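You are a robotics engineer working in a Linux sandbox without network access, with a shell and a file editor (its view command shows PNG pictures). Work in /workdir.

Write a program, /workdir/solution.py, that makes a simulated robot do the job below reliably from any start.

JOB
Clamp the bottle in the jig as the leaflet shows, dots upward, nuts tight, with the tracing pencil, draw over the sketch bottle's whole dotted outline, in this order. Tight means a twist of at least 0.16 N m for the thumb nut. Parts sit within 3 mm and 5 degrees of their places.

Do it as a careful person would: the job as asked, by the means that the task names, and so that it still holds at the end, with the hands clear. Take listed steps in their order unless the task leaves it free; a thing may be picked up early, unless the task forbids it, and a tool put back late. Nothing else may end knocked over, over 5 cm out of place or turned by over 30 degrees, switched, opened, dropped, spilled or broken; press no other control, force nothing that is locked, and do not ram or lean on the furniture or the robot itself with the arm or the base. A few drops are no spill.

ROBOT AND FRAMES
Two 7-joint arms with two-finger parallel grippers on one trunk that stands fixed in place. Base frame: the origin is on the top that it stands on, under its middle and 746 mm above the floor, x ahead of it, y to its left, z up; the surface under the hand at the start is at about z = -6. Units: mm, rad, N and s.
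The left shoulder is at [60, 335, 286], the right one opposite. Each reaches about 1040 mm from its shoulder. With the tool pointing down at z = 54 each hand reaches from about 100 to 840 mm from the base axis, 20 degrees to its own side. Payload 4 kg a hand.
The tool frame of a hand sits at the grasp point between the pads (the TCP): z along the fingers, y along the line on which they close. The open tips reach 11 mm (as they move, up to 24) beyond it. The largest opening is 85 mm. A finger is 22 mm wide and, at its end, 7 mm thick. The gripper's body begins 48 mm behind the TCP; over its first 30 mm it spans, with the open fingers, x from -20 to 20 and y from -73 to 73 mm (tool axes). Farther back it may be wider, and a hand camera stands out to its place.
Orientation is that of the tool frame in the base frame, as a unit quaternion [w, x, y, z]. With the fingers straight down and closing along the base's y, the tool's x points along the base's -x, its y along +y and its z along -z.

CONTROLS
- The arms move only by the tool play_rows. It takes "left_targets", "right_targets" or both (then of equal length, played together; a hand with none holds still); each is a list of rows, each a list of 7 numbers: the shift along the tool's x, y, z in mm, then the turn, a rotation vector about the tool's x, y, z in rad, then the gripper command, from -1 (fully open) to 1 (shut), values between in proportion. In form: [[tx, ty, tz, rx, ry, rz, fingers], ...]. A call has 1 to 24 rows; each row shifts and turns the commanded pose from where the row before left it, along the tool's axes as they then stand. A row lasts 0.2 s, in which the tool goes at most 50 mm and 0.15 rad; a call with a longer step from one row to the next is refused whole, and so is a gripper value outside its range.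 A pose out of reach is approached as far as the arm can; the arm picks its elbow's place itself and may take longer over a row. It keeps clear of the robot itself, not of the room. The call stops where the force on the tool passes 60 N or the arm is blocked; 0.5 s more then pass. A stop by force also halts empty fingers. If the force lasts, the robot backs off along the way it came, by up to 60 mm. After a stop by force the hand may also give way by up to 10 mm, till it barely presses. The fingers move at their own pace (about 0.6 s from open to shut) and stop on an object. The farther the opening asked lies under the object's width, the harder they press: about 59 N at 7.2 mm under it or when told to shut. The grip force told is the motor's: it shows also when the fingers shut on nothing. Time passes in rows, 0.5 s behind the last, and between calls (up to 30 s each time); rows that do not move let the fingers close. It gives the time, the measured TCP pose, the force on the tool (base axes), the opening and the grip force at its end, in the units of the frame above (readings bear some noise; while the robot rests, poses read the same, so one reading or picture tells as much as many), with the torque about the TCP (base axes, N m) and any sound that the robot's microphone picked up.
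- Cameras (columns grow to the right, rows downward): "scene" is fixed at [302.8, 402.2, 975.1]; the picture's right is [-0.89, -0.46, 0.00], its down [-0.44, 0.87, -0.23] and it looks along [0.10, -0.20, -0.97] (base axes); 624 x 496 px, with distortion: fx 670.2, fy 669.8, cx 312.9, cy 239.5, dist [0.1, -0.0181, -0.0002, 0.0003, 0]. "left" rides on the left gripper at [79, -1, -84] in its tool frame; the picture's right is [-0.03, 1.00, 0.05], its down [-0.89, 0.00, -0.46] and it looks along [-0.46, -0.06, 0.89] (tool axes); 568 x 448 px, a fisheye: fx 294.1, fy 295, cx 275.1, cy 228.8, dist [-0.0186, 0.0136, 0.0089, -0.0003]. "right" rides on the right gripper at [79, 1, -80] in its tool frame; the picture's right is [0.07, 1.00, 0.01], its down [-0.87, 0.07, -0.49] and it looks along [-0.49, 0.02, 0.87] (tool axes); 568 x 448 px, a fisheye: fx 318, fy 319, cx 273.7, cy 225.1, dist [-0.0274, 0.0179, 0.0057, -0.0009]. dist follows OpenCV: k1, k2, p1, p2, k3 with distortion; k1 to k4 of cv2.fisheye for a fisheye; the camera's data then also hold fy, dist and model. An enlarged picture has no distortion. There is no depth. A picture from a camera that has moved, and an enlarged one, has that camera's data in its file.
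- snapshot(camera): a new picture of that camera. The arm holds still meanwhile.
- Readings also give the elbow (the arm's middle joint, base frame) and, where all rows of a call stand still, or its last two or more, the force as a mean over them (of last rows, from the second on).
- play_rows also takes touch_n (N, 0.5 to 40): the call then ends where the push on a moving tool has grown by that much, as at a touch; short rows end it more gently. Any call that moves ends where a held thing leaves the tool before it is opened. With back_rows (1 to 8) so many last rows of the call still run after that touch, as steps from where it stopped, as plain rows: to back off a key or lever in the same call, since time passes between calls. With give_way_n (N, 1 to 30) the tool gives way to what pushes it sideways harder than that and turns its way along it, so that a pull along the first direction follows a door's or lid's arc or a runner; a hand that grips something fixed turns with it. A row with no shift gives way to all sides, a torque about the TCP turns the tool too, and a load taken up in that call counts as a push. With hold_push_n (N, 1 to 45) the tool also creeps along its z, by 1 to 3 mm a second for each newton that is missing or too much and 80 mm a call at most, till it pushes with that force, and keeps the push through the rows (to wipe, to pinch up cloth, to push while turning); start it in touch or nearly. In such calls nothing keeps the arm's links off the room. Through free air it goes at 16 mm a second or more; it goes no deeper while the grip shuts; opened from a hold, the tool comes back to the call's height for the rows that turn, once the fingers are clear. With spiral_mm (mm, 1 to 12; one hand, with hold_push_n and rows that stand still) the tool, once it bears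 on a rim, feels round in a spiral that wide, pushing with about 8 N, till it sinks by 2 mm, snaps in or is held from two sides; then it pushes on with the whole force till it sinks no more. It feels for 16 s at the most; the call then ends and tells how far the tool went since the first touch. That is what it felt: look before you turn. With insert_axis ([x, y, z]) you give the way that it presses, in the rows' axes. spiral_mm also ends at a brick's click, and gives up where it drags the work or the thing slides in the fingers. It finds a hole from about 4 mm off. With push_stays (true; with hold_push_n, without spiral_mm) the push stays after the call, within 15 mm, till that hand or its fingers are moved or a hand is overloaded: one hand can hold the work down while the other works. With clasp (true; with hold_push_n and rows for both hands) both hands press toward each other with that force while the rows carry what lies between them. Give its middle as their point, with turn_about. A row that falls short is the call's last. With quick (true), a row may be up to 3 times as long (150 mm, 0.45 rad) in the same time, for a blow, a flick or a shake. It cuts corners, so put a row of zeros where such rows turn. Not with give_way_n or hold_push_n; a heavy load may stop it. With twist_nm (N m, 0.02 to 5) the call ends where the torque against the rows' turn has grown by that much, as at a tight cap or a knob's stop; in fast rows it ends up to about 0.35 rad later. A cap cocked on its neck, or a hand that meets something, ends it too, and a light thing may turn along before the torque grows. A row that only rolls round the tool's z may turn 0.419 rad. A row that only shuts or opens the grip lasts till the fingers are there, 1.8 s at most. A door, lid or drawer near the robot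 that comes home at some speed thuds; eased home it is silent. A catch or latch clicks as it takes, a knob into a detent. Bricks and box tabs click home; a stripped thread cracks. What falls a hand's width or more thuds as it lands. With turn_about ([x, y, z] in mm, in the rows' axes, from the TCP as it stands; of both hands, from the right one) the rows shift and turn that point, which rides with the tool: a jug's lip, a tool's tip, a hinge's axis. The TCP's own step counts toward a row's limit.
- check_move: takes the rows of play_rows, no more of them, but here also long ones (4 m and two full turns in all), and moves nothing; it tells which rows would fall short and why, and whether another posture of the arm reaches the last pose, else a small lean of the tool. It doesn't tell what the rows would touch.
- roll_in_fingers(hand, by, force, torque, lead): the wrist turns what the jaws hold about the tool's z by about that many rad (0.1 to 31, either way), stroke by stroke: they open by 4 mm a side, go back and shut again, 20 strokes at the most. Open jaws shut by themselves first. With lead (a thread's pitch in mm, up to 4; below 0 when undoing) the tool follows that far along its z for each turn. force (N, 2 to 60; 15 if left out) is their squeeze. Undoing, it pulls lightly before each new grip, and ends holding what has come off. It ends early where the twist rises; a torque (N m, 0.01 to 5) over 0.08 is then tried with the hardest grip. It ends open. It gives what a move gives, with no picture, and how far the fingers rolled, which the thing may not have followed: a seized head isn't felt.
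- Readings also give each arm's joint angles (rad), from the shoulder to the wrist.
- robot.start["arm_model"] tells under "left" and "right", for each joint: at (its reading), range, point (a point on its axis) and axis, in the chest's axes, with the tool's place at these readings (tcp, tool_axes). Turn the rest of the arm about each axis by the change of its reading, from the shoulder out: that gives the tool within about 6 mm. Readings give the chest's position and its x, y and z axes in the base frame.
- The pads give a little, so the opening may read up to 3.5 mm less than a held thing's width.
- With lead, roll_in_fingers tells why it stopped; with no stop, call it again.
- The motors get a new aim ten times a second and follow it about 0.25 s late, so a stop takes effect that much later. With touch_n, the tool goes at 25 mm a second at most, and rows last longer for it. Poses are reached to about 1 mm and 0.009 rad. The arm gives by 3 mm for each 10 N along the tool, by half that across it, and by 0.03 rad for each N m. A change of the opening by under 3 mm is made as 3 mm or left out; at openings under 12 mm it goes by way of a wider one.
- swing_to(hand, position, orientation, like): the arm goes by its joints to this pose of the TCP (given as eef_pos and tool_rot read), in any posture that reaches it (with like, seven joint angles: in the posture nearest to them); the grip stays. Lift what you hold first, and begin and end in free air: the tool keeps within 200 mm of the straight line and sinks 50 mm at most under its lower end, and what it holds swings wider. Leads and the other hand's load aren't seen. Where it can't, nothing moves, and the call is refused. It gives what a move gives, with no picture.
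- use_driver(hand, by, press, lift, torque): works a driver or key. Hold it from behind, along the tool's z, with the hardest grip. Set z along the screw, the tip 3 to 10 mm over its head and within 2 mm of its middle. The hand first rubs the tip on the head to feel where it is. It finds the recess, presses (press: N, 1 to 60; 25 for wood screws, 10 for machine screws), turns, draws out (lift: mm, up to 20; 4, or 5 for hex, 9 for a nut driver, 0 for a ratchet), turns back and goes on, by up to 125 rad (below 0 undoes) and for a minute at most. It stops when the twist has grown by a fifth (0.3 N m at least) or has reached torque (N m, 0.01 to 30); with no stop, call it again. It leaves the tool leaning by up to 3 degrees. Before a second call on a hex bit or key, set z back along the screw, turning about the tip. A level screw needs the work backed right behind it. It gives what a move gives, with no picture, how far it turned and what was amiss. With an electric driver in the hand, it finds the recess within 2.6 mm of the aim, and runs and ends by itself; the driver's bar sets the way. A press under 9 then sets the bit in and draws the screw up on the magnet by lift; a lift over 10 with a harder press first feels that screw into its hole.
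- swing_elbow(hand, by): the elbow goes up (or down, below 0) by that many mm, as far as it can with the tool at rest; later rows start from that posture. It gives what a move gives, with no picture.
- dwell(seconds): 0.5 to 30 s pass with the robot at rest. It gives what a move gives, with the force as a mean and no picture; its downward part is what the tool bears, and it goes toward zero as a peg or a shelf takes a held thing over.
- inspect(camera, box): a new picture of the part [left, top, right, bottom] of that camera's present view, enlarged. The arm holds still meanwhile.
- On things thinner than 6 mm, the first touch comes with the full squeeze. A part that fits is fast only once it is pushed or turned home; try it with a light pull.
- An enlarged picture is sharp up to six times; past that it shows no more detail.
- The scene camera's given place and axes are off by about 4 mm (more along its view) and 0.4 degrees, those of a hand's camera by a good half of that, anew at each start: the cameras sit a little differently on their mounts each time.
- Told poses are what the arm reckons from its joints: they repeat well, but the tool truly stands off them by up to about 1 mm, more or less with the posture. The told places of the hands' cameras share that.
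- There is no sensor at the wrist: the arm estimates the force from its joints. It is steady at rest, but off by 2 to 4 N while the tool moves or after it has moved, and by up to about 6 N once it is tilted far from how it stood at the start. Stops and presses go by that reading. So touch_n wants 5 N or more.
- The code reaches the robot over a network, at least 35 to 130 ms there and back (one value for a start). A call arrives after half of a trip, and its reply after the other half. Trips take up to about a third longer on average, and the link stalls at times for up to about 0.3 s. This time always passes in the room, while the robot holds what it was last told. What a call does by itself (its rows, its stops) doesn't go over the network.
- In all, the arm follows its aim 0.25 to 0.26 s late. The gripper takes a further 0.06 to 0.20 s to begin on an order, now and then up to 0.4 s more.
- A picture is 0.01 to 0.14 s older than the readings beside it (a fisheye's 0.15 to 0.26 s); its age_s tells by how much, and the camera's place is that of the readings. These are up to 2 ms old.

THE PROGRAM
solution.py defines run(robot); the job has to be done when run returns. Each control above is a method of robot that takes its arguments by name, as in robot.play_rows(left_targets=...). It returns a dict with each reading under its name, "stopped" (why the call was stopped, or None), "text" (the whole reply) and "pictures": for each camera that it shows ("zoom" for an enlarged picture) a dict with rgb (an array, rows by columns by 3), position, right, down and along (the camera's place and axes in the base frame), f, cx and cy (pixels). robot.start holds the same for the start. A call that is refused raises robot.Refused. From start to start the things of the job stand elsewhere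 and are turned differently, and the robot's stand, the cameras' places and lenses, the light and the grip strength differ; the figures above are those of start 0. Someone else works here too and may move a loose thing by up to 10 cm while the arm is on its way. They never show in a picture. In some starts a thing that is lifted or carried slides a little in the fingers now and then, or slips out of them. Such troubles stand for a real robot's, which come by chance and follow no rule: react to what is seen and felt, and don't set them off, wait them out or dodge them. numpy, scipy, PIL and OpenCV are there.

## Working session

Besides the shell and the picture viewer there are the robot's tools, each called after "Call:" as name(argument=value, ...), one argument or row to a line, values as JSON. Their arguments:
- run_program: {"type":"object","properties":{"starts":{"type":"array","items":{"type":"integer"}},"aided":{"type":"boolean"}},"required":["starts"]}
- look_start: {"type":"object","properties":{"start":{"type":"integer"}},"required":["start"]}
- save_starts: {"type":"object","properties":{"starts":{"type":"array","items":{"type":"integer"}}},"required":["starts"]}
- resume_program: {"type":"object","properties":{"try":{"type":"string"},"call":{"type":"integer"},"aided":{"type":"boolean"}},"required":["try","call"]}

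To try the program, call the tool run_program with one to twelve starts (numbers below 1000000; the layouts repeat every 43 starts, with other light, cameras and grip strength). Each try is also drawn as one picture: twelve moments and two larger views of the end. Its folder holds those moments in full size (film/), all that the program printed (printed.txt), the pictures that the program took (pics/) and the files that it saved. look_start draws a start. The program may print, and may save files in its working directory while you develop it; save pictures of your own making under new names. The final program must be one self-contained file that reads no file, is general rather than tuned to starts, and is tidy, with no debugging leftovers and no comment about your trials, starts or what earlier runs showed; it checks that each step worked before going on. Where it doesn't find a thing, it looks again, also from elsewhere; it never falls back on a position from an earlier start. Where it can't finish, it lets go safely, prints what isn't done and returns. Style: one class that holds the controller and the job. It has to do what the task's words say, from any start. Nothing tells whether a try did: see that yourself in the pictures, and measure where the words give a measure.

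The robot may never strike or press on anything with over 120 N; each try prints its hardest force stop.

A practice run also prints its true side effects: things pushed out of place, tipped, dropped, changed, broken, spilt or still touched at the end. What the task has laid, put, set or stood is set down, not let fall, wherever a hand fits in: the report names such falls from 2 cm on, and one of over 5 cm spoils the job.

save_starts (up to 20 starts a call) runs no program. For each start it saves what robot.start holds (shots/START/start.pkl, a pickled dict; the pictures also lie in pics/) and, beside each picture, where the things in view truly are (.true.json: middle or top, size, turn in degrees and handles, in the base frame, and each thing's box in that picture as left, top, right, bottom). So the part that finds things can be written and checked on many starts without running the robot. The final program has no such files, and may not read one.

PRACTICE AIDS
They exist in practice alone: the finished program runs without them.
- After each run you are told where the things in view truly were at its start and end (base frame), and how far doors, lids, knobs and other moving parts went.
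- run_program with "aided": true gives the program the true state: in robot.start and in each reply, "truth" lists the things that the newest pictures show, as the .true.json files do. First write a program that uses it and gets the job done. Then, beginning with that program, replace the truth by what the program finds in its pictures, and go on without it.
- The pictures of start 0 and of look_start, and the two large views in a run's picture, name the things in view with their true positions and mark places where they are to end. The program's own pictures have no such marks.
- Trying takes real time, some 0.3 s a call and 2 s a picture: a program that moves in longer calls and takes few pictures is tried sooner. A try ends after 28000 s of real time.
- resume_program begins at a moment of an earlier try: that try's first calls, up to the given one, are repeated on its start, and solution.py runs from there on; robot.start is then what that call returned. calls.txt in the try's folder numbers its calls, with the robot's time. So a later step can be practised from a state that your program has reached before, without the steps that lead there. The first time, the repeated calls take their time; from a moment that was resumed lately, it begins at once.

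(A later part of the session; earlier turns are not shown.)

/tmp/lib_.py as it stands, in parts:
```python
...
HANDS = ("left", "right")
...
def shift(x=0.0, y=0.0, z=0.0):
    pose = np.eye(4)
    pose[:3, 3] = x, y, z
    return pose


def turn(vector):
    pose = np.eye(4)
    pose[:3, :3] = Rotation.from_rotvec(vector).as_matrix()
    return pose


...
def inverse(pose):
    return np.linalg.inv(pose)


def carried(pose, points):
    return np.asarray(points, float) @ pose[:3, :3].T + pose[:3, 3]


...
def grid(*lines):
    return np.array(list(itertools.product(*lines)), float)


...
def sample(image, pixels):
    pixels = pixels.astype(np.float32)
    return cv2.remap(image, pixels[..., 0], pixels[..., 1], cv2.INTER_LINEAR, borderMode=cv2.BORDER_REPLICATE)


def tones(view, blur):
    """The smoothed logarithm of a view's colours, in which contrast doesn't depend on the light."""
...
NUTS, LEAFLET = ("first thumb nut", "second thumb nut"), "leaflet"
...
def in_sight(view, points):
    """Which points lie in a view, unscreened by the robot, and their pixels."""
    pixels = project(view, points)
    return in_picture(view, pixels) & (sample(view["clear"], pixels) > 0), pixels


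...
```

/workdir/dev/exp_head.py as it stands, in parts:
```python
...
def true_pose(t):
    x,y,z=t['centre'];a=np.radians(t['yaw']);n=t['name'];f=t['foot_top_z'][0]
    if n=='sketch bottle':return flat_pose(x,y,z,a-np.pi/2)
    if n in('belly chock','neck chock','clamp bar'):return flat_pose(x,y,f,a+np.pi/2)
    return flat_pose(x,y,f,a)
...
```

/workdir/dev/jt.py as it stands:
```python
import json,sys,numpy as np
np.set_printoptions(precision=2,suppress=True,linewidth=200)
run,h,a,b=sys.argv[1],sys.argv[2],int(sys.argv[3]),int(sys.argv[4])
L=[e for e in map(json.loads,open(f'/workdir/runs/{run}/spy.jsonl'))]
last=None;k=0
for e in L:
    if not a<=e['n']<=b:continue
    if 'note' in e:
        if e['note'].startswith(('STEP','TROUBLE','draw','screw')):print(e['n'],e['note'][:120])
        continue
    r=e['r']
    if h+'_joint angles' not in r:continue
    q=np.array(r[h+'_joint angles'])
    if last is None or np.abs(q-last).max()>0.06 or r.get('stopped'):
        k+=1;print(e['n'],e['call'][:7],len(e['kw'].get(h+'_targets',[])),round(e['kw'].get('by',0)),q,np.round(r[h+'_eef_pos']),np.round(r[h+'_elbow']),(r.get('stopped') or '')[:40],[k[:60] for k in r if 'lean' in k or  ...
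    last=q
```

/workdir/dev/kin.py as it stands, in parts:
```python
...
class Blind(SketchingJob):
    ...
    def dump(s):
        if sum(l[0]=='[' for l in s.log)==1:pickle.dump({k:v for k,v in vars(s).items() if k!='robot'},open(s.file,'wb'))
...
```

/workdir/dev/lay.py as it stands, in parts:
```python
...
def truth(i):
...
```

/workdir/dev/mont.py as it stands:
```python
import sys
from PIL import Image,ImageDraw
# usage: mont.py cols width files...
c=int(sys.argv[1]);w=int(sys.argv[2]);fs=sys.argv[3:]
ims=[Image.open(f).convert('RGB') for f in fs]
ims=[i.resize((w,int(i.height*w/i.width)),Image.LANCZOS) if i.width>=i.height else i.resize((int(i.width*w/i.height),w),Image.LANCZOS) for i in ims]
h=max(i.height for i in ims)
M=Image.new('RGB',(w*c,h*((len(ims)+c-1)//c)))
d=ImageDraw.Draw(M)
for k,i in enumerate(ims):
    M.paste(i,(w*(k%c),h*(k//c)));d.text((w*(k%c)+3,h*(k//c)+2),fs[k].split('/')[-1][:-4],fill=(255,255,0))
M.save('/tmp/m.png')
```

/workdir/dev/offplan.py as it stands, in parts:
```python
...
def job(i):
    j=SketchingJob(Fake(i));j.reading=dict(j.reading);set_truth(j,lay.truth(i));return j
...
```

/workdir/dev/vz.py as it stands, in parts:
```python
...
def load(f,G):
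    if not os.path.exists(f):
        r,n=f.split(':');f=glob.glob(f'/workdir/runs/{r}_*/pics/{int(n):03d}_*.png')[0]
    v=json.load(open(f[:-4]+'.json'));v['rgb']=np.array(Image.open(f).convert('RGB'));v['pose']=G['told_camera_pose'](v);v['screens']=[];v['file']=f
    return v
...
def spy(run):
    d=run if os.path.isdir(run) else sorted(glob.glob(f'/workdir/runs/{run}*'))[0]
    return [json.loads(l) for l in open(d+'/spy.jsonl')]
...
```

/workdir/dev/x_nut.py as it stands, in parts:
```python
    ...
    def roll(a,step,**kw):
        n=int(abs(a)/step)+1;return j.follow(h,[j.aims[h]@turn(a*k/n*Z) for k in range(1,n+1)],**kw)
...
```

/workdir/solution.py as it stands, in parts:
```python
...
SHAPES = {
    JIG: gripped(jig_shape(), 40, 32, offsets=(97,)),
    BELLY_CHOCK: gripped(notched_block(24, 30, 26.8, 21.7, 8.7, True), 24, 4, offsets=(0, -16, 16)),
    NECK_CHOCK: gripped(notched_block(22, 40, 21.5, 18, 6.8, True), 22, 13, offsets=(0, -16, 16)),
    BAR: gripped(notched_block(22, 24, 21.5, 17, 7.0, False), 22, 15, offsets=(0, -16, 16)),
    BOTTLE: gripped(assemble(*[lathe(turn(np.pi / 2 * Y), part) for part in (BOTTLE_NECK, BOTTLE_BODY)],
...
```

```bash
cd /workdir/dev; export OMP_NUM_THREADS=1; cat > leans.py <<'E'
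from offplan import *
import json,glob
for d in sorted(glob.glob('/workdir/runs/%s*'%sys.argv[1])):
    if not os.path.exists(d+'/spy.jsonl'):continue
    E=list(map(json.loads,open(d+'/spy.jsonl')));L=None;shown=-99
    for e in E:
        r=e.get('r',{})
        for k in r:
            if 'leant' in k and e['n']>shown+5:
                shown=e['n']
                if L is None:
                    i=int(d.split('start')[1])%43;t=[t for t in lay.truth(i) if t['name']=='sketching leaflet'][0];L=true_pose(t)@shift(0,-t['size'][1]/2)
                h='left' if 'left' in k else 'right';T=shift(*r[h+'_eef_pos']);T[:3,:3]=Rotation.from_quat(np.roll(r[h+'_tool_rot'],-1)).as_matrix()
                P=carried(inverse(L),[[60,335 if h=='left' else -335,286],r[h+'_elbow'],carried(T,(0,0,-310)),T[:3,3],carried(T,(85,0,-100))]).round()
                print(d[14:],i,e['n'],k[4:20],k[-5:],'sh',P[0],'el',P[1],'wr',P[2],'tcp',P[3],'cam',P[4],np.array(r[h+'_joint angles'])[:3])
E
python3 leans.py 0[34] | cut -c1-220; python3 jt.py 043_start374 left 195 214 | cut -c1-130; python3 jt.py 043_start398 left 800 812 | cut -c1-130; python3 jt.py 043_start383 left 228 238 | cut -c1-130
```

```text
041_start355 11 967 left upper arm l  81 N sh [-622.   62.  289.] el [-388.  158.  627.] wr [-260.  -28.  409.] tcp [-121. -164.  167.] cam [-179. -196.  280.] [ 0.36  0.65 -0.88]
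041_start355 11 988 left upper arm l  30 N sh [-622.   62.  289.] el [-463.  165.  665.] wr [-286.  -29.  492.] tcp [-212. -100.  199.] cam [-189. -142.  321.] [ 0.18  0.48 -1.1 ]
043_start374 30 210 left upper arm l  22 N sh [-607.  -19.  286.] el [-695.   88.  681.] wr [-574. -192.  760.] tcp [-576. -191.  450.] cam [-562. -275.  549.] [ 1.62 -0.34 -0.3 ]
043_start383 39 236 left wrist leant  51 N sh [-540. -123.  288.] el [-509. -187.  703.] wr [-751.    7.  651.] tcp [-753.   11.  341.] cam [-824.   55.  442.] [-1.09 -0.17  0.44]
043_start398 11 810 left upper arm l  37 N sh [-622.   62.  289.] el [-430.  173.  647.] wr [-316.  -21.  427.] tcp [-153. -181.  218.] cam [-239. -202.  315.] [ 0.23  0.56 -1.04]
195 swing_e 0 43 [ 1.11  0.46 -0.29  1.25  0.13  1.43 -0.14] [ 202. -149.  320.] [147. 168. 664.]  ['left hand out of reach, appro
196 play_ro 2 0 [ 1.05  0.27 -0.31  1.42  0.09  1.44 -0.12] [180. -79. 349.] [120. 236. 692.]  []
198 play_ro 2 0 [ 1.    0.09 -0.32  1.54  0.03  1.49 -0.07] [160.  -8. 378.] [ 84. 304. 705.]  []
200 play_ro 2 0 [ 0.95 -0.09 -0.29  1.62 -0.02  1.59  0.01] [139.  62. 407.] [ 42. 365. 705.]  []
201 play_ro 2 0 [ 0.92 -0.26 -0.23  1.65 -0.07  1.74  0.1 ] [118. 132. 436.] [ -2. 420. 692.]  []
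203 play_ro 2 0 [ 0.95 -0.34 -0.24  1.65 -0.08  1.82  0.18] [ 86. 162. 450.] [-18. 449. 682.]  []
205 play_ro 2 0 [ 1.06 -0.35 -0.32  1.65 -0.11  1.83  0.26] [ 41. 161. 450.] [ -6. 461. 680.]  []
207 play_ro 2 0 [ 1.15 -0.38 -0.39  1.65 -0.14  1.84  0.36] [ -2. 172. 449.] [  2. 475. 677.]  []
208 swing_e 0 47 [ 1.31 -0.35 -0.32  1.65 -0.12  1.83  0.28] [ -1. 171. 449.] [ 27. 474. 680.]  ['left hand out of reach, approach
209 play_ro 2 0 [ 1.4  -0.38 -0.4   1.64 -0.15  1.84  0.38] [-40. 193. 450.] [ 38. 486. 676.]  []
210 swing_e 0 48 [ 1.62 -0.34 -0.3   1.65 -0.1   1.83  0.26] [-40. 191. 450.] [ 73. 473. 681.]  ['left hand out of reach, approach
211 play_ro 2 0 [ 1.65 -0.34 -0.33  1.65 -0.12  1.83  0.3 ] [-52. 200. 448.] [ 77. 471. 682.] stopped in row 2 (left hand): the ar
213 play_ro 2 0 [ 1.56 -0.35 -0.26  1.65 -0.1   1.82  0.23] [-22. 181. 450.] [ 64. 475. 681.]  ['the left upper arm leant on somet
800 swing_e 0 43 [ 1.27 -0.28  0.39  1.94 -0.04  1.26  0.32] [224. 114. 356.] [ 33. 439. 691.]  ['left hand out of reach, approach
801 play_ro 2 0 [ 1.34 -0.21  0.47  2.03 -0.13  1.03  0.61] [232.  65. 324.] [ 47. 414. 698.]  []
803 play_ro 2 0 [ 1.49 -0.13  0.61  2.1  -0.26  0.8   0.95] [238.  17. 295.] [ 62. 382. 703.]  []
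805 play_ro 2 0 [ 1.54 -0.02  0.69  2.17 -0.56  0.62  1.46] [242. -30. 270.] [ 67. 333. 707.]  []
806 play_ro 2 0 [ 1.37  0.12  0.53  2.2  -1.01  0.53  2.1 ] [245. -77. 247.] [ 76. 280. 703.]  []
808 play_ro 2 0 [ 1.18  0.24  0.29  2.22 -1.51  0.46  2.8 ] [ 247. -122.  225.] [104. 239. 694.]  []
810 play_ro 2 0 [ 0.23  0.56 -1.04  2.19 -0.67 -0.18  2.3 ] [ 247. -159.  215.] [277. 289. 644.] stopped in row 2 (left hand): the
811 swing_e 0 80 [ 0.63  0.37 -0.44  2.2   1.   -0.26  0.53] [ 247. -158.  214.] [185. 246. 679.]  ['left hand out of reach, appro
812 play_ro 2 0 [ 0.12  0.46 -1.09  2.2   1.26  0.08  0.14] [ 246. -122.  224.] [241. 318. 666.] stopped in row 2 (left hand): the
228 play_ro 2 0 [-0.33 -0.39  0.37  1.67  0.14  1.84 -0.36] [144. 477. 450.] [-90. 285. 676.]  []
229 swing_e 0 48 [-0.54 -0.36  0.27  1.66  0.1   1.82 -0.26] [145. 477. 450.] [-68. 260. 680.]  ['left hand out of reach, approach
230 play_ro 2 0 [-0.63 -0.38  0.36  1.67  0.13  1.83 -0.34] [101. 495. 450.] [-69. 243. 677.]  []
231 swing_e 0 47 [-0.78 -0.36  0.28  1.67  0.1   1.82 -0.26] [102. 495. 450.] [-49. 230. 680.]  ['left hand out of reach, approach
232 play_ro 2 0 [-0.87 -0.39  0.37  1.67  0.14  1.84 -0.35] [ 56. 499. 451.] [-45. 214. 676.]  []
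233 swing_e 0 48 [-1.09 -0.36  0.27  1.66  0.1   1.82 -0.23] [ 56. 500. 450.] [-12. 204. 681.]  ['left hand out of reach, approach
234 play_ro 2 0 [-1.08 -0.25  0.37  1.81  0.09  1.57 -0.16] [ 54. 550. 383.] [  6. 242. 694.]  []
236 play_ro 2 0 [-1.09 -0.17  0.44  1.89  0.07  1.39 -0.1 ] [ 52. 586. 339.] [ 24. 274. 701.] stopped in row 2 (left hand): the ar
238 play_ro 2 0 [-1.07 -0.27  0.37  1.82  0.1   1.56 -0.17] [ 55. 549. 383.] [  3. 238. 692.]  ['the left wrist leant on something
```

View /workdir/runs/043_start383/film.png

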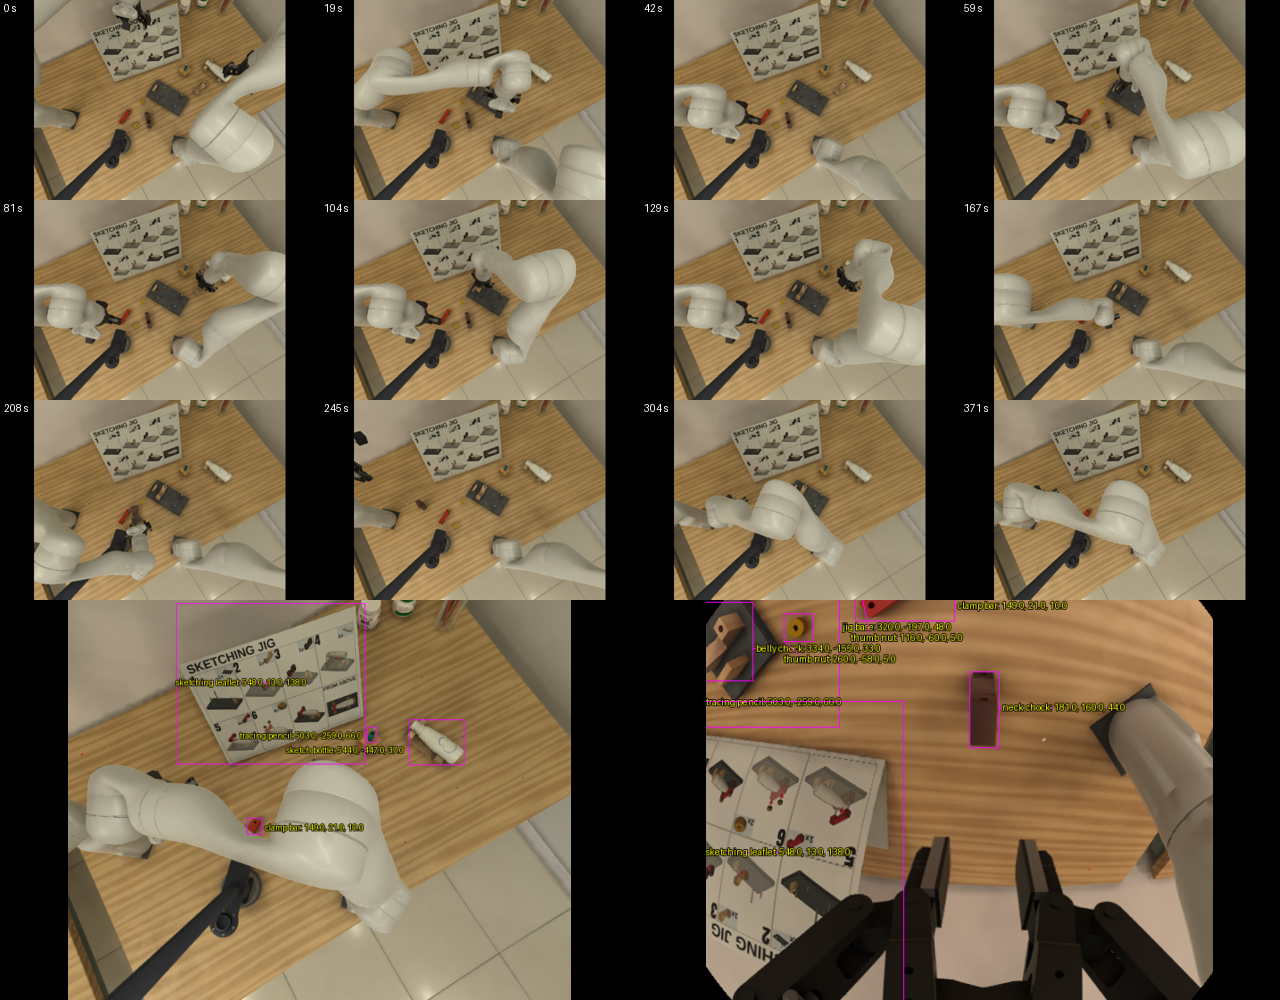

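```bash
cd /workdir/dev; export OMP_NUM_THREADS=1; cat x_room.py; python3 - <<'E'
from offplan import *
for i in range(43):
    t=[t for t in lay.truth(i) if t['name']=='sketching leaflet']
    if t:
        L=true_pose(t[0])@shift(0,-t[0]['size'][1]/2);print(i,*carried(inverse(L),[[60,335,0],[60,-335,0]])[:,:2].round().astype(int),end=' | ')
E
```

```text
def run(robot):
    robot=Spy(robot);j=SketchingJob(robot);N=robot.note
    h='right'
    def go(G):
        path=sweep(j.arms[h],j.aims[h],G,j.joints(h)[6])
        if not j.reaches(h,path):N('unreach',h,G[:3,3]);return False
        N(j.follow(h,path));return True
    for w,az in(((400,-500,560),60),((400,-500,560),5),((560,-450,600),80)):
        a=np.radians(az);d=np.array([np.cos(a),np.sin(a),0])
        G=shift(*w)@turn(np.cross(-Z,d)*np.radians(62))@pointing_down(0,0,-310,a+np.pi)
        if go(G):robot.dwell(seconds=.5);robot.snapshot(camera=h)
0 [ 225 -464] [600  92] | 1 [-199 -412] [ 470 -377] | 2 [-260 -468] [ 398 -341] | 3 [-612 -297] [  41 -448] | 4 [-552 -122] [   4 -496] | 5 [-310 -488] [ 353 -395] | 6 [-353 -447] [ 269 -196] | 7 [-501 -333] [ 164 -414] | 8 [-609   -2] [-152 -492] | 9 [-238 -385] [ 430 -431] | 10 [-619   23] [-180 -483] | 11 [-622   62] [-174 -436] | 12 [ 126 -545] [ 632 -105] | 13 [ -93 -490] [ 487 -155] | 14 [ 504 -430] [469 239] | 15 [ -97 -371] [ 573 -359] | 16 [ 486 -428] [393 235] | 18 [  62 -437] [590 -25] | 19 [-638   66] [-254 -483] | 20 [-440 -296] [ 220 -412] | 21 [-347 -372] [ 319 -442] | 22 [-599   30] [-125 -444] | 23 [-296 -387] [ 373 -352] | 24 [-636  -53] [-131 -492] | 25 [-572   16] [-115 -474] | 26 [-497 -391] [ 170 -449] | 27 [-592   44] [-161 -469] | 28 [ 122 -528] [579 -38] | 29 [-403  205] [-484 -460] | 30 [-607  -19] [-133 -493] | 31 [-194 -355] [ 476 -343] | 32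 [-448 -369] [ 219 -427] | 33 [-596    4] [-156 -501] | 34 [-432 -422] [ 238 -410] | 35 [-613   65] [-210 -470] | 36 [-168 -406] [ 487 -545] | 37 [ 141 -479] [654 -48] | 38 [-629   73] [-226 -462] | 39 [-540 -123] [  16 -498] | 40 [-609  -40] [-119 -497] | 41 [-333 -378] [ 334 -319] | 42 [-579 -289] [  77 -428] | 
```

```bash
cd /workdir/dev; export OMP_NUM_THREADS=1
python3 - <<'E'
from offplan import *
import collections
D=collections.defaultdict(list)
for i in range(43):
    T=lay.truth(i);t=[t for t in T if t['name']=='sketching leaflet']
    if t:
        L=true_pose(t[0])@shift(0,-t[0]['size'][1]/2)
        for u in T:
            if u['name'] not in SHAPES and u['name'] not in('thumb nut','sketching leaflet','art brush'):
                D[u['name']].append((i,*carried(inverse(L),u['centre']).round().astype(int).tolist(),round((u['yaw']-t[0]['yaw']+180)%360-180)))
for k,v in D.items():print(k,v[:25])
E
ls ../runs | head -30 | tr '\n' ' '; grep -l "np.radians(62)" ../runs/*/solution.py
```

```text
acrylic tub [(0, 480, 304, 35, -23), (1, 481, 312, 35, -2), (3, 522, 80, 40, -1), (6, 484, 133, 38, -78), (7, 519, 250, 35, -17), (9, 605, 239, 36, -10), (12, 493, 135, 38, -50), (13, 414, 156, 39, -76), (15, 580, 176, 38, -45), (21, 495, 170, 37, -45), (32, 403, 216, 40, -72), (34, 445, 234, 35, 37), (41, 454, 241, 37, -37), (42, 397, 195, 38, -71), (42, 526, 151, 38, 22)]
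sketching brush holder [(0, 622, 255, 78, -18), (1, 694, 264, 76, 20), (2, 571, 308, 77, 34), (5, 720, 211, 73, -21), (9, 770, 167, 77, -76), (12, 627, 42, 71, -62), (13, 567, 34, 70, -90), (15, 673, 128, 73, -35), (26, 552, 90, 76, -80), (31, 573, 92, 77, -24), (32, 578, 102, 69, -26), (34, 699, 123, 73, -62)]
004_start1 006_start0 007_start0 008_start0 009_start0 010_start1 011_start16 011_start6 012_start0 012_start12 012_start130 012_start14 012_start17 012_start19 012_start2 012_start29 012_start4 012_start5 012_start7 012_start8 013_start11 013_start13 013_start15 013_start22 013_start24 013_start25 013_start3 013_start31 013_start33 013_start35 ../runs/014_start22/solution.py
```

```bash
cd /workdir/dev; export OMP_NUM_THREADS=1; cat t_leaf.py; cat > t_grain.py <<'E'
from offplan import *
def grain_turn(views, frame):
    def streaks(angle):
        plane = carried(frame @ turn(angle * Z), grid(np.arange(-500, 500, 8), np.arange(-560, -60, 2), [0])).reshape(125, -1, 3)
        total = 0.0
        for view in views:
            seen, pixels = in_sight(view, plane)
            slopes = np.diff(sample(tones(view, 1.0)[..., 1], pixels)).clip(-0.01, 0.01) * seen[:, 1:] * seen[:, :-1]
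            total += np.square(ndimage.uniform_filter1d(slopes, 25, axis=0)).sum()
        return total
    A=np.linspace(-0.4, 0.4, 41);S=np.array([streaks(a) for a in A]);return A[S.argmax()],S.max()/np.median(S)
def start_views(j):
    class R:
        start=j.robot.start
        def snapshot(s,camera):return s.start
    j.robot=R();return [j.snapshot(c) for c in('scene',*HANDS)]
if __name__=='__main__':
  for i in range(43):
    j=job(i)
    if LEAFLET not in j.poses:continue
    V=start_views(j);F=j.poses[LEAFLET]@shift(y=95);t=time.time();a,c=grain_turn(V,F);t=time.time()-t;W=F@turn(a*Z)
    print(i,'%5.1f %.1f'%(np.degrees(a),c),[round(np.degrees(grain_turn([v],F)[0])) for v in V],*carried(inverse(W),[[60,335,0],[60,-335,0]])[:,:2].round().astype(int),*[u['name'][-3:]+str(carried(inverse(W),u['centre'])[:2].round().astype(int)) for u in lay.truth(i) if u['name'] in('acrylic tub','sketching brush holder')])
  print(t)
E
python3 t_grain.py
```

```text
from offplan import *
from multiprocessing import Pool
def robot_spheres(j,camera):
    S=[j.trunk]+[j.other_arm(other(h)) for h in HANDS if h!=camera]
    if camera in HANDS:
        o=j.opening(camera)/2;F=np.vstack([beads((0,s*(o+5),tip_reach(2*o)-10),(0,s*(o+14),-45),14,8) for s in(-1,1)]+[beads((0,-58,-58),(0,58,-58),26,10)])
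        S.append(np.column_stack([carried(j.tool(camera),F[:,:3]),F[:,3]]))
    return np.vstack(S)
def one(i):
    j=job(i);vs=[j.view(c,j.robot.start['pictures'][c]) for c in CAMS]
    for v in vs:v['clear']=clear_pixels(v,robot_spheres(j,v['camera']))
    t=time.time();c=spot_leaflet(vs,-6);s,P=c[0];Q=j.poses.get(LEAFLET,P);D=inverse(Q)@P
    far=[s for s,p in c if gap(p,Q)[0]>40 or gap(p,Q)[1]>.2][0]
    return f'{i}: {s:.2f}/{far:.2f} {D[0,3]:.0f},{D[1,3]:.0f},{np.degrees(yaw_of(D)):.0f}',np.hstack([cv2.resize(v['rgb']//(2-v['clear'][...,None]),(400,320)) for v in vs])
CAMS=sys.argv[1].split(',')
with Pool(2) as p:R=p.map(one,list(range(45))+[49,60,75,87,92,130])
print(' | '.join(r[0] for r in R));mont([R[i][1] for i in(5,17)],1,1200)
0   8.0 4.9 [8, 8, 8] [ 145 -584] [594 -87] tub[505 140] der[638  71]
1   4.6 5.4 [5, 5, 5] [-239 -490] [ 431 -508] tub[497 178] der[705 113]
2   8.0 5.3 [8, 8, 8] [-336 -522] [ 333 -487] der[595 132]
3 -16.0 5.6 [-17, -16, -16] [-479 -546] [ 190 -511] tub[505 130]
4   2.3 5.1 [2, 2, 2] [-560 -195] [ -20 -591]
5   6.9 5.5 [7, 8, 7] [-378 -541] [ 292 -528] der[728  29]
6 -19.5 5.4 [-19, -19, -19] [-152 -628] [ 350 -185] tub[444 197]
7  -3.4 4.7 [-2, -3, -3] [-474 -457] [ 194 -499] tub[509 186]
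8 -10.3 4.7 [-10, -11, -10] [-581 -204] [ -44 -604]
9  -6.9 4.9 [-7, -7, -8] [-179 -505] [ 490 -471] tub[583 216] der[756 164]
10 -12.6 5.3 [-13, -13, -13] [-589 -205] [ -49 -603]
11  -3.4 4.8 [-3, -3, -3] [-619  -71] [-142 -541]
12 -13.8 5.3 [-14, -14, -14] [ 275 -591] [661 -44] tub[470 156] der[622  98]
13 -11.5 4.5 [-11, -11, -11] [  25 -592] [ 527 -149] tub[394 142] der[568  53]
14   0.0 5.3 [0, 0, 0] [ 504 -525] [469 144]
15  -9.2 4.5 [-9, -8, -8] [ -21 -475] [ 638 -357] der[659 139] tub[559 172]
16   3.4 6.5 [3, 3, 3] [ 454 -552] [401 116]
18 -13.8 5.3 [-14, -14, -14] [ 187 -503] [601  24]
19 -11.5 5.2 [-10, -11, -11] [-619 -155] [-134 -617]
20 -10.3 5.3 [-10, -10, -10] [-363 -463] [ 307 -460]
21  -8.0 5.7 [-9, -8, -8] [-278 -511] [ 391 -488] tub[480 143]
22  -2.3 5.4 [-2, -2, -2] [-596  -89] [-104 -543]
23   3.4 6.1 [3, 2, 3] [-324 -463] [ 346 -468]
24  -3.4 5.3 [-3, -5, -3] [-626 -186] [ -95 -594]
25  -8.0 3.6 [-8, -8, -9] [-555 -158] [ -34 -580]
26  -3.4 6.2 [-3, -3, -3] [-467 -514] [ 203 -533] der[551  28]
27  -9.2 5.0 [-9, -9, -9] [-576 -145] [ -69 -583]
28   1.1 5.7 [1, 1, 1] [ 110 -625] [ 576 -144]
29 -11.5 5.2 [-11, -11, -11] [-416   28] [-364 -640]
30   1.1 5.5 [1, 0, 1] [-609 -102] [-145 -585]
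31  -4.6 4.6 [-5, -5, -5] [-158 -464] [ 509 -399] der[572  42]
32  -3.4 5.6 [-3, -5, -3] [-420 -490] [ 250 -508] tub[395 145] der[576  41]
33  -4.6 4.3 [-5, -5, -5] [-587 -138] [-108 -607]
34  -1.1 5.5 [-1, -1, 0] [-421 -526] [ 248 -501] der[698  42] tub[442 148]
35  -6.9 5.3 [-6, -7, -6] [-605 -103] [-141 -586]
36 -21.8 5.0 [-22, -22, -21] [  29 -527] [ 690 -413]
37  -3.4 5.7 [-3, -3, -3] [ 175 -564] [ 662 -104]
38  -8.0 4.3 [-7, -8, -7] [-620 -109] [-146 -583]
39   6.9 4.8 [7, 6, 7] [-562 -152] [ -55 -590]
40  -2.3 5.5 [-2, -3, -2] [-603 -159] [ -95 -596]
41  -3.4 5.2 [-3, -5, -3] [-304 -492] [ 358 -394] tub[444 173]
42 -11.5 4.5 [-11, -11, -11] [-491 -491] [ 179 -497] tub[370 177] tub[504 160]
0.828235387802124
```

```bash
cd /workdir/dev; export OMP_NUM_THREADS=1; cat > /tmp/rooms.py <<'E'
import sys;sys.path.insert(0,'/workdir/dev')
from t_grain import *
W={}
for i in range(43):
    j=job(i);j.poses.setdefault(LEAFLET,pickle.load(open('/workdir/dev/leaf17.pkl','rb')))
    V=start_views(j);F=j.poses[LEAFLET]@shift(y=95);a,c=grain_turn(V,F);W[i]=F@turn(a*Z)
pickle.dump(W,open('/workdir/dev/room_frames.pkl','wb'))
E
python3 /tmp/rooms.py; sed -i "s|i=int(d.split('start')\[1\])%43;.*|i=int(d.split('start')[1])%43;L=pickle.load(open('/workdir/dev/room_frames.pkl','rb'))[i]|" leans.py; python3 leans.py 0 | cut -c1-220; ls ../runs/014_start22/pics; python3 mont.py 3 568 ../runs/014_start22/pics/00[1-9]*right.png ../runs/014_start22/pics/01*right.png
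```

```text
012_start19 19 10 left forearm lea  54 N sh [-619. -155.  288.] el [-642. -169.  708.] wr [-387.   14.  702.] tcp [-384.   18.  392.] cam [-301.   30.  494.] [ 0.26 -0.07  0.09]
012_start19 19 24 left forearm lea 160 N sh [-619. -155.  288.] el [-643. -170.  708.] wr [-400.   31.  706.] tcp [-401.   31.  396.] cam [-325.   70.  496.] [ 0.21 -0.07  0.11]
012_start19 19 33 left forearm lea 166 N sh [-619. -155.  288.] el [-640. -170.  708.] wr [-400.   32.  705.] tcp [-399.   32.  395.] cam [-339.   92.  495.] [ 0.17 -0.07  0.07]
012_start19 19 40 left wrist leant  21 N sh [-619. -155.  288.] el [-641. -164.  708.] wr [-352.  -43.  703.] tcp [-351.  -42.  393.] cam [-396. -114.  493.] [ 0.41 -0.06  0.01]
012_start29 29 10 left upper arm l  64 N sh [-416.   28.  292.] el [-437.  -41.  707.] wr [-127.   14.  708.] tcp [-127.   23.  398.] cam [-77.  88. 500.] [-1.31 -0.14 -1.19]
012_start29 29 24 left upper arm l  68 N sh [-416.   28.  292.] el [-439.  -39.  707.] wr [-131.   18.  709.] tcp [-128.   29.  399.] cam [-58.  72. 501.] [-1.27 -0.14 -1.15]
012_start29 29 31 left upper arm l  39 N sh [-416.   28.  292.] el [-510.  -44.  697.] wr [-242. -207.  706.] tcp [-241. -208.  396.] cam [-156. -201.  496.] [-0.62 -0.26 -1.23]
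012_start29 29 42 left upper arm l  58 N sh [-416.   28.  292.] el [-493.  -45.  700.] wr [-207. -175.  707.] tcp [-197. -165.  398.] cam [-115. -177.  500.] [-0.73 -0.23 -1.22]
012_start4 4 10 left wrist leant  58 N sh [-560. -195.  293.] el [-580. -208.  713.] wr [-379.   34.  705.] tcp [-381.   31.  395.] cam [-327.   98.  494.] [ 0.31 -0.07  0.27]
012_start4 4 24 left wrist leant  32 N sh [-560. -195.  293.] el [-580. -208.  713.] wr [-379.   34.  705.] tcp [-382.   32.  395.] cam [-329.  100.  494.] [ 0.3  -0.07  0.27]
012_start4 4 30 left forearm lea o 5 N sh [-560. -195.  293.] el [-581. -198.  713.] wr [-268. -218.  707.] tcp [-267. -216.  397.] cam [-217. -148.  498.] [ 0.7  -0.05 -0.28]
013_start11 11 10 left forearm lea  37 N sh [-619.  -71.  289.] el [-641.  -83.  709.] wr [-385.  100.  706.] tcp [-381.  102.  396.] cam [-298.  108.  497.] [ 0.24 -0.06  0.09]
013_start11 11 24 left forearm lea 193 N sh [-619.  -71.  289.] el [-642.  -83.  709.] wr [-388.  102.  707.] tcp [-386.  103.  397.] cam [-303.  119.  498.] [ 0.23 -0.07  0.1 ]
013_start11 11 33 left forearm lea  16 N sh [-619.  -71.  289.] el [-640.  -84.  709.] wr [-375.   85.  704.] tcp [-373.   84.  394.] cam [-313.  144.  494.] [ 0.22 -0.06  0.02]
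013_start22 22 10 left wrist leant 273 N sh [-596.  -89.  292.] el [-619.  -95.  712.] wr [-359.   83.  706.] tcp [-362.   82.  396.] cam [-278.  101.  495.] [ 0.52 -0.07  0.32]
013_start22 22 25 left wrist leant  23 N sh [-596.  -89.  292.] el [-619.  -95.  712.] wr [-362.   86.  705.] tcp [-368.   83.  396.] cam [-286.  112.  494.] [ 0.5  -0.07  0.31]
013_start22 22 31 left forearm lea  12 N sh [-596.  -89.  292.] el [-616.  -88.  712.] wr [-307. -143.  706.] tcp [-307. -143.  396.] cam [-249.  -80.  496.] [ 0.8  -0.05 -0.18]
013_start25 25 10 left wrist leant o 9 N sh [-555. -158.  294.] el [-577. -170.  714.] wr [-368.   66.  706.] tcp [-369.   63.  396.] cam [-315.  130.  495.] [ 0.33 -0.07  0.31]
013_start25 25 24 left wrist leant o 9 N sh [-555. -158.  294.] el [-577. -170.  714.] wr [-369.   66.  706.] tcp [-369.   63.  396.] cam [-315.  130.  495.] [ 0.33 -0.07  0.31]
013_start25 25 30 left wrist leant o 9 N sh [-555. -158.  294.] el [-575. -160.  714.] wr [-262. -191.  706.] tcp [-263. -192.  396.] cam [-209. -125.  496.] [ 0.72 -0.05 -0.24]
013_start25 25 38 left wrist leant o 7 N sh [-555. -158.  294.] el [-572. -170.  714.] wr [-366.   67.  706.] tcp [-372.   59.  396.] cam [-316.  128.  493.] [ 0.28 -0.06  0.26]
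013_start33 33 10 left wrist leant  26 N sh [-587. -138.  291.] el [-606. -151.  711.] wr [-365.   50.  705.] tcp [-364.   49.  395.] cam [-287.   84.  495.] [ 0.18 -0.06  0.1 ]
013_start33 33 24 left forearm lea  33 N sh [-587. -138.  291.] el [-606. -151.  711.] wr [-365.   50.  705.] tcp [-364.   49.  395.] cam [-290.   90.  495.] [ 0.17 -0.06  0.09]
013_start33 33 30 left forearm lea o 7 N sh [-587. -138.  291.] el [-608. -142.  711.] wr [-301. -204.  705.] tcp [-300. -202.  395.] cam [-240. -142.  495.] [ 0.55 -0.05 -0.43]
013_start33 33 38 left forearm lea  15 N sh [-587. -138.  291.] el [-607. -153.  711.] wr [-366.   50.  705.] tcp [-365.   46.  396.] cam [-304.  107.  495.] [ 0.14 -0.06  0.07]
013_start35 35 10 left forearm lea 230 N sh [-605. -103.  290.] el [-628. -110.  710.] wr [-373.   73.  706.] tcp [-373.   75.  396.] cam [-296.  110.  496.] [ 0.43 -0.07  0.31]
013_start35 35 24 left forearm lea  39 N sh [-605. -103.  290.] el [-628. -110.  710.] wr [-373.   73.  706.] tcp [-374.   75.  396.] cam [-298.  113.  496.] [ 0.43 -0.07  0.31]
013_start35 35 30 left forearm lea o 8 N sh [-605. -103.  290.] el [-626. -101.  710.] wr [-320. -174.  704.] tcp [-320. -173.  394.] cam [-259. -114.  494.] [ 0.77 -0.05 -0.21]
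013_start35 35 38 left wrist leant o 8 N sh [-605. -103.  290.] el [-631. -112.  710.] wr [-376.   71.  707.] tcp [-377.   71.  397.] cam [-316.  130.  497.] [ 0.37 -0.07  0.25]
013_start38 38 10 left forearm lea 276 N sh [-620. -109.  290.] el [-643. -119.  710.] wr [-385.   61.  706.] tcp [-390.   56.  396.] cam [-305.   78.  495.] [ 0.35 -0.07  0.19]
013_start38 38 24 left wrist leant 152 N sh [-620. -109.  290.] el [-646. -121.  710.] wr [-381.   50.  708.] tcp [-387.   47.  398.] cam [-304.   72.  496.] [ 0.36 -0.07  0.16]
013_start38 38 33 left forearm lea 528 N sh [-620. -109.  290.] el [-644. -122.  710.] wr [-386.   58.  707.] tcp [-387.   57.  397.] cam [-325.  116.  497.] [ 0.29 -0.07  0.13]
041_start355 11 967 left upper arm l  81 N sh [-619.  -71.  289.] el [-392.   39.  627.] wr [-252. -139.  409.] tcp [-105. -265.  167.] cam [-162. -301.  280.] [ 0.36  0.65 -0.88]
041_start355 11 988 left upper arm l  30 N sh [-619.  -71.  289.] el [-466.   42.  665.] wr [-278. -141.  492.] tcp [-200. -207.  199.] cam [-175. -248.  321.] [ 0.18  0.48 -1.1 ]
043_start374 30 210 left upper arm l  22 N sh [-609. -102.  286.] el [-695.    7.  681.] wr [-580. -276.  760.] tcp [-582. -275.  450.] cam [-569. -359.  549.] [ 1.62 -0.34 -0.3 ]
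043_start383 39 236 left wrist leant  51 N sh [-562. -152.  288.] el [-539. -219.  703.] wr [-756.    3.  651.] tcp [-757.    6.  341.] cam [-823.   59.  442.] [-1.09 -0.17  0.44]
043_start398 11 810 left upper arm l  37 N sh [-619.  -71.  289.] el [-434.   52.  647.] wr [-309. -135.  427.] tcp [-136. -284.  218.] cam [-221. -310.  315.] [ 0.23  0.56 -1.04]
000_left.json
000_left.png
000_right.json
000_right.png
000_scene.json
000_scene.png
004_right.json
004_right.png
009_right.json
009_right.png
014_right.json
014_right.png
```

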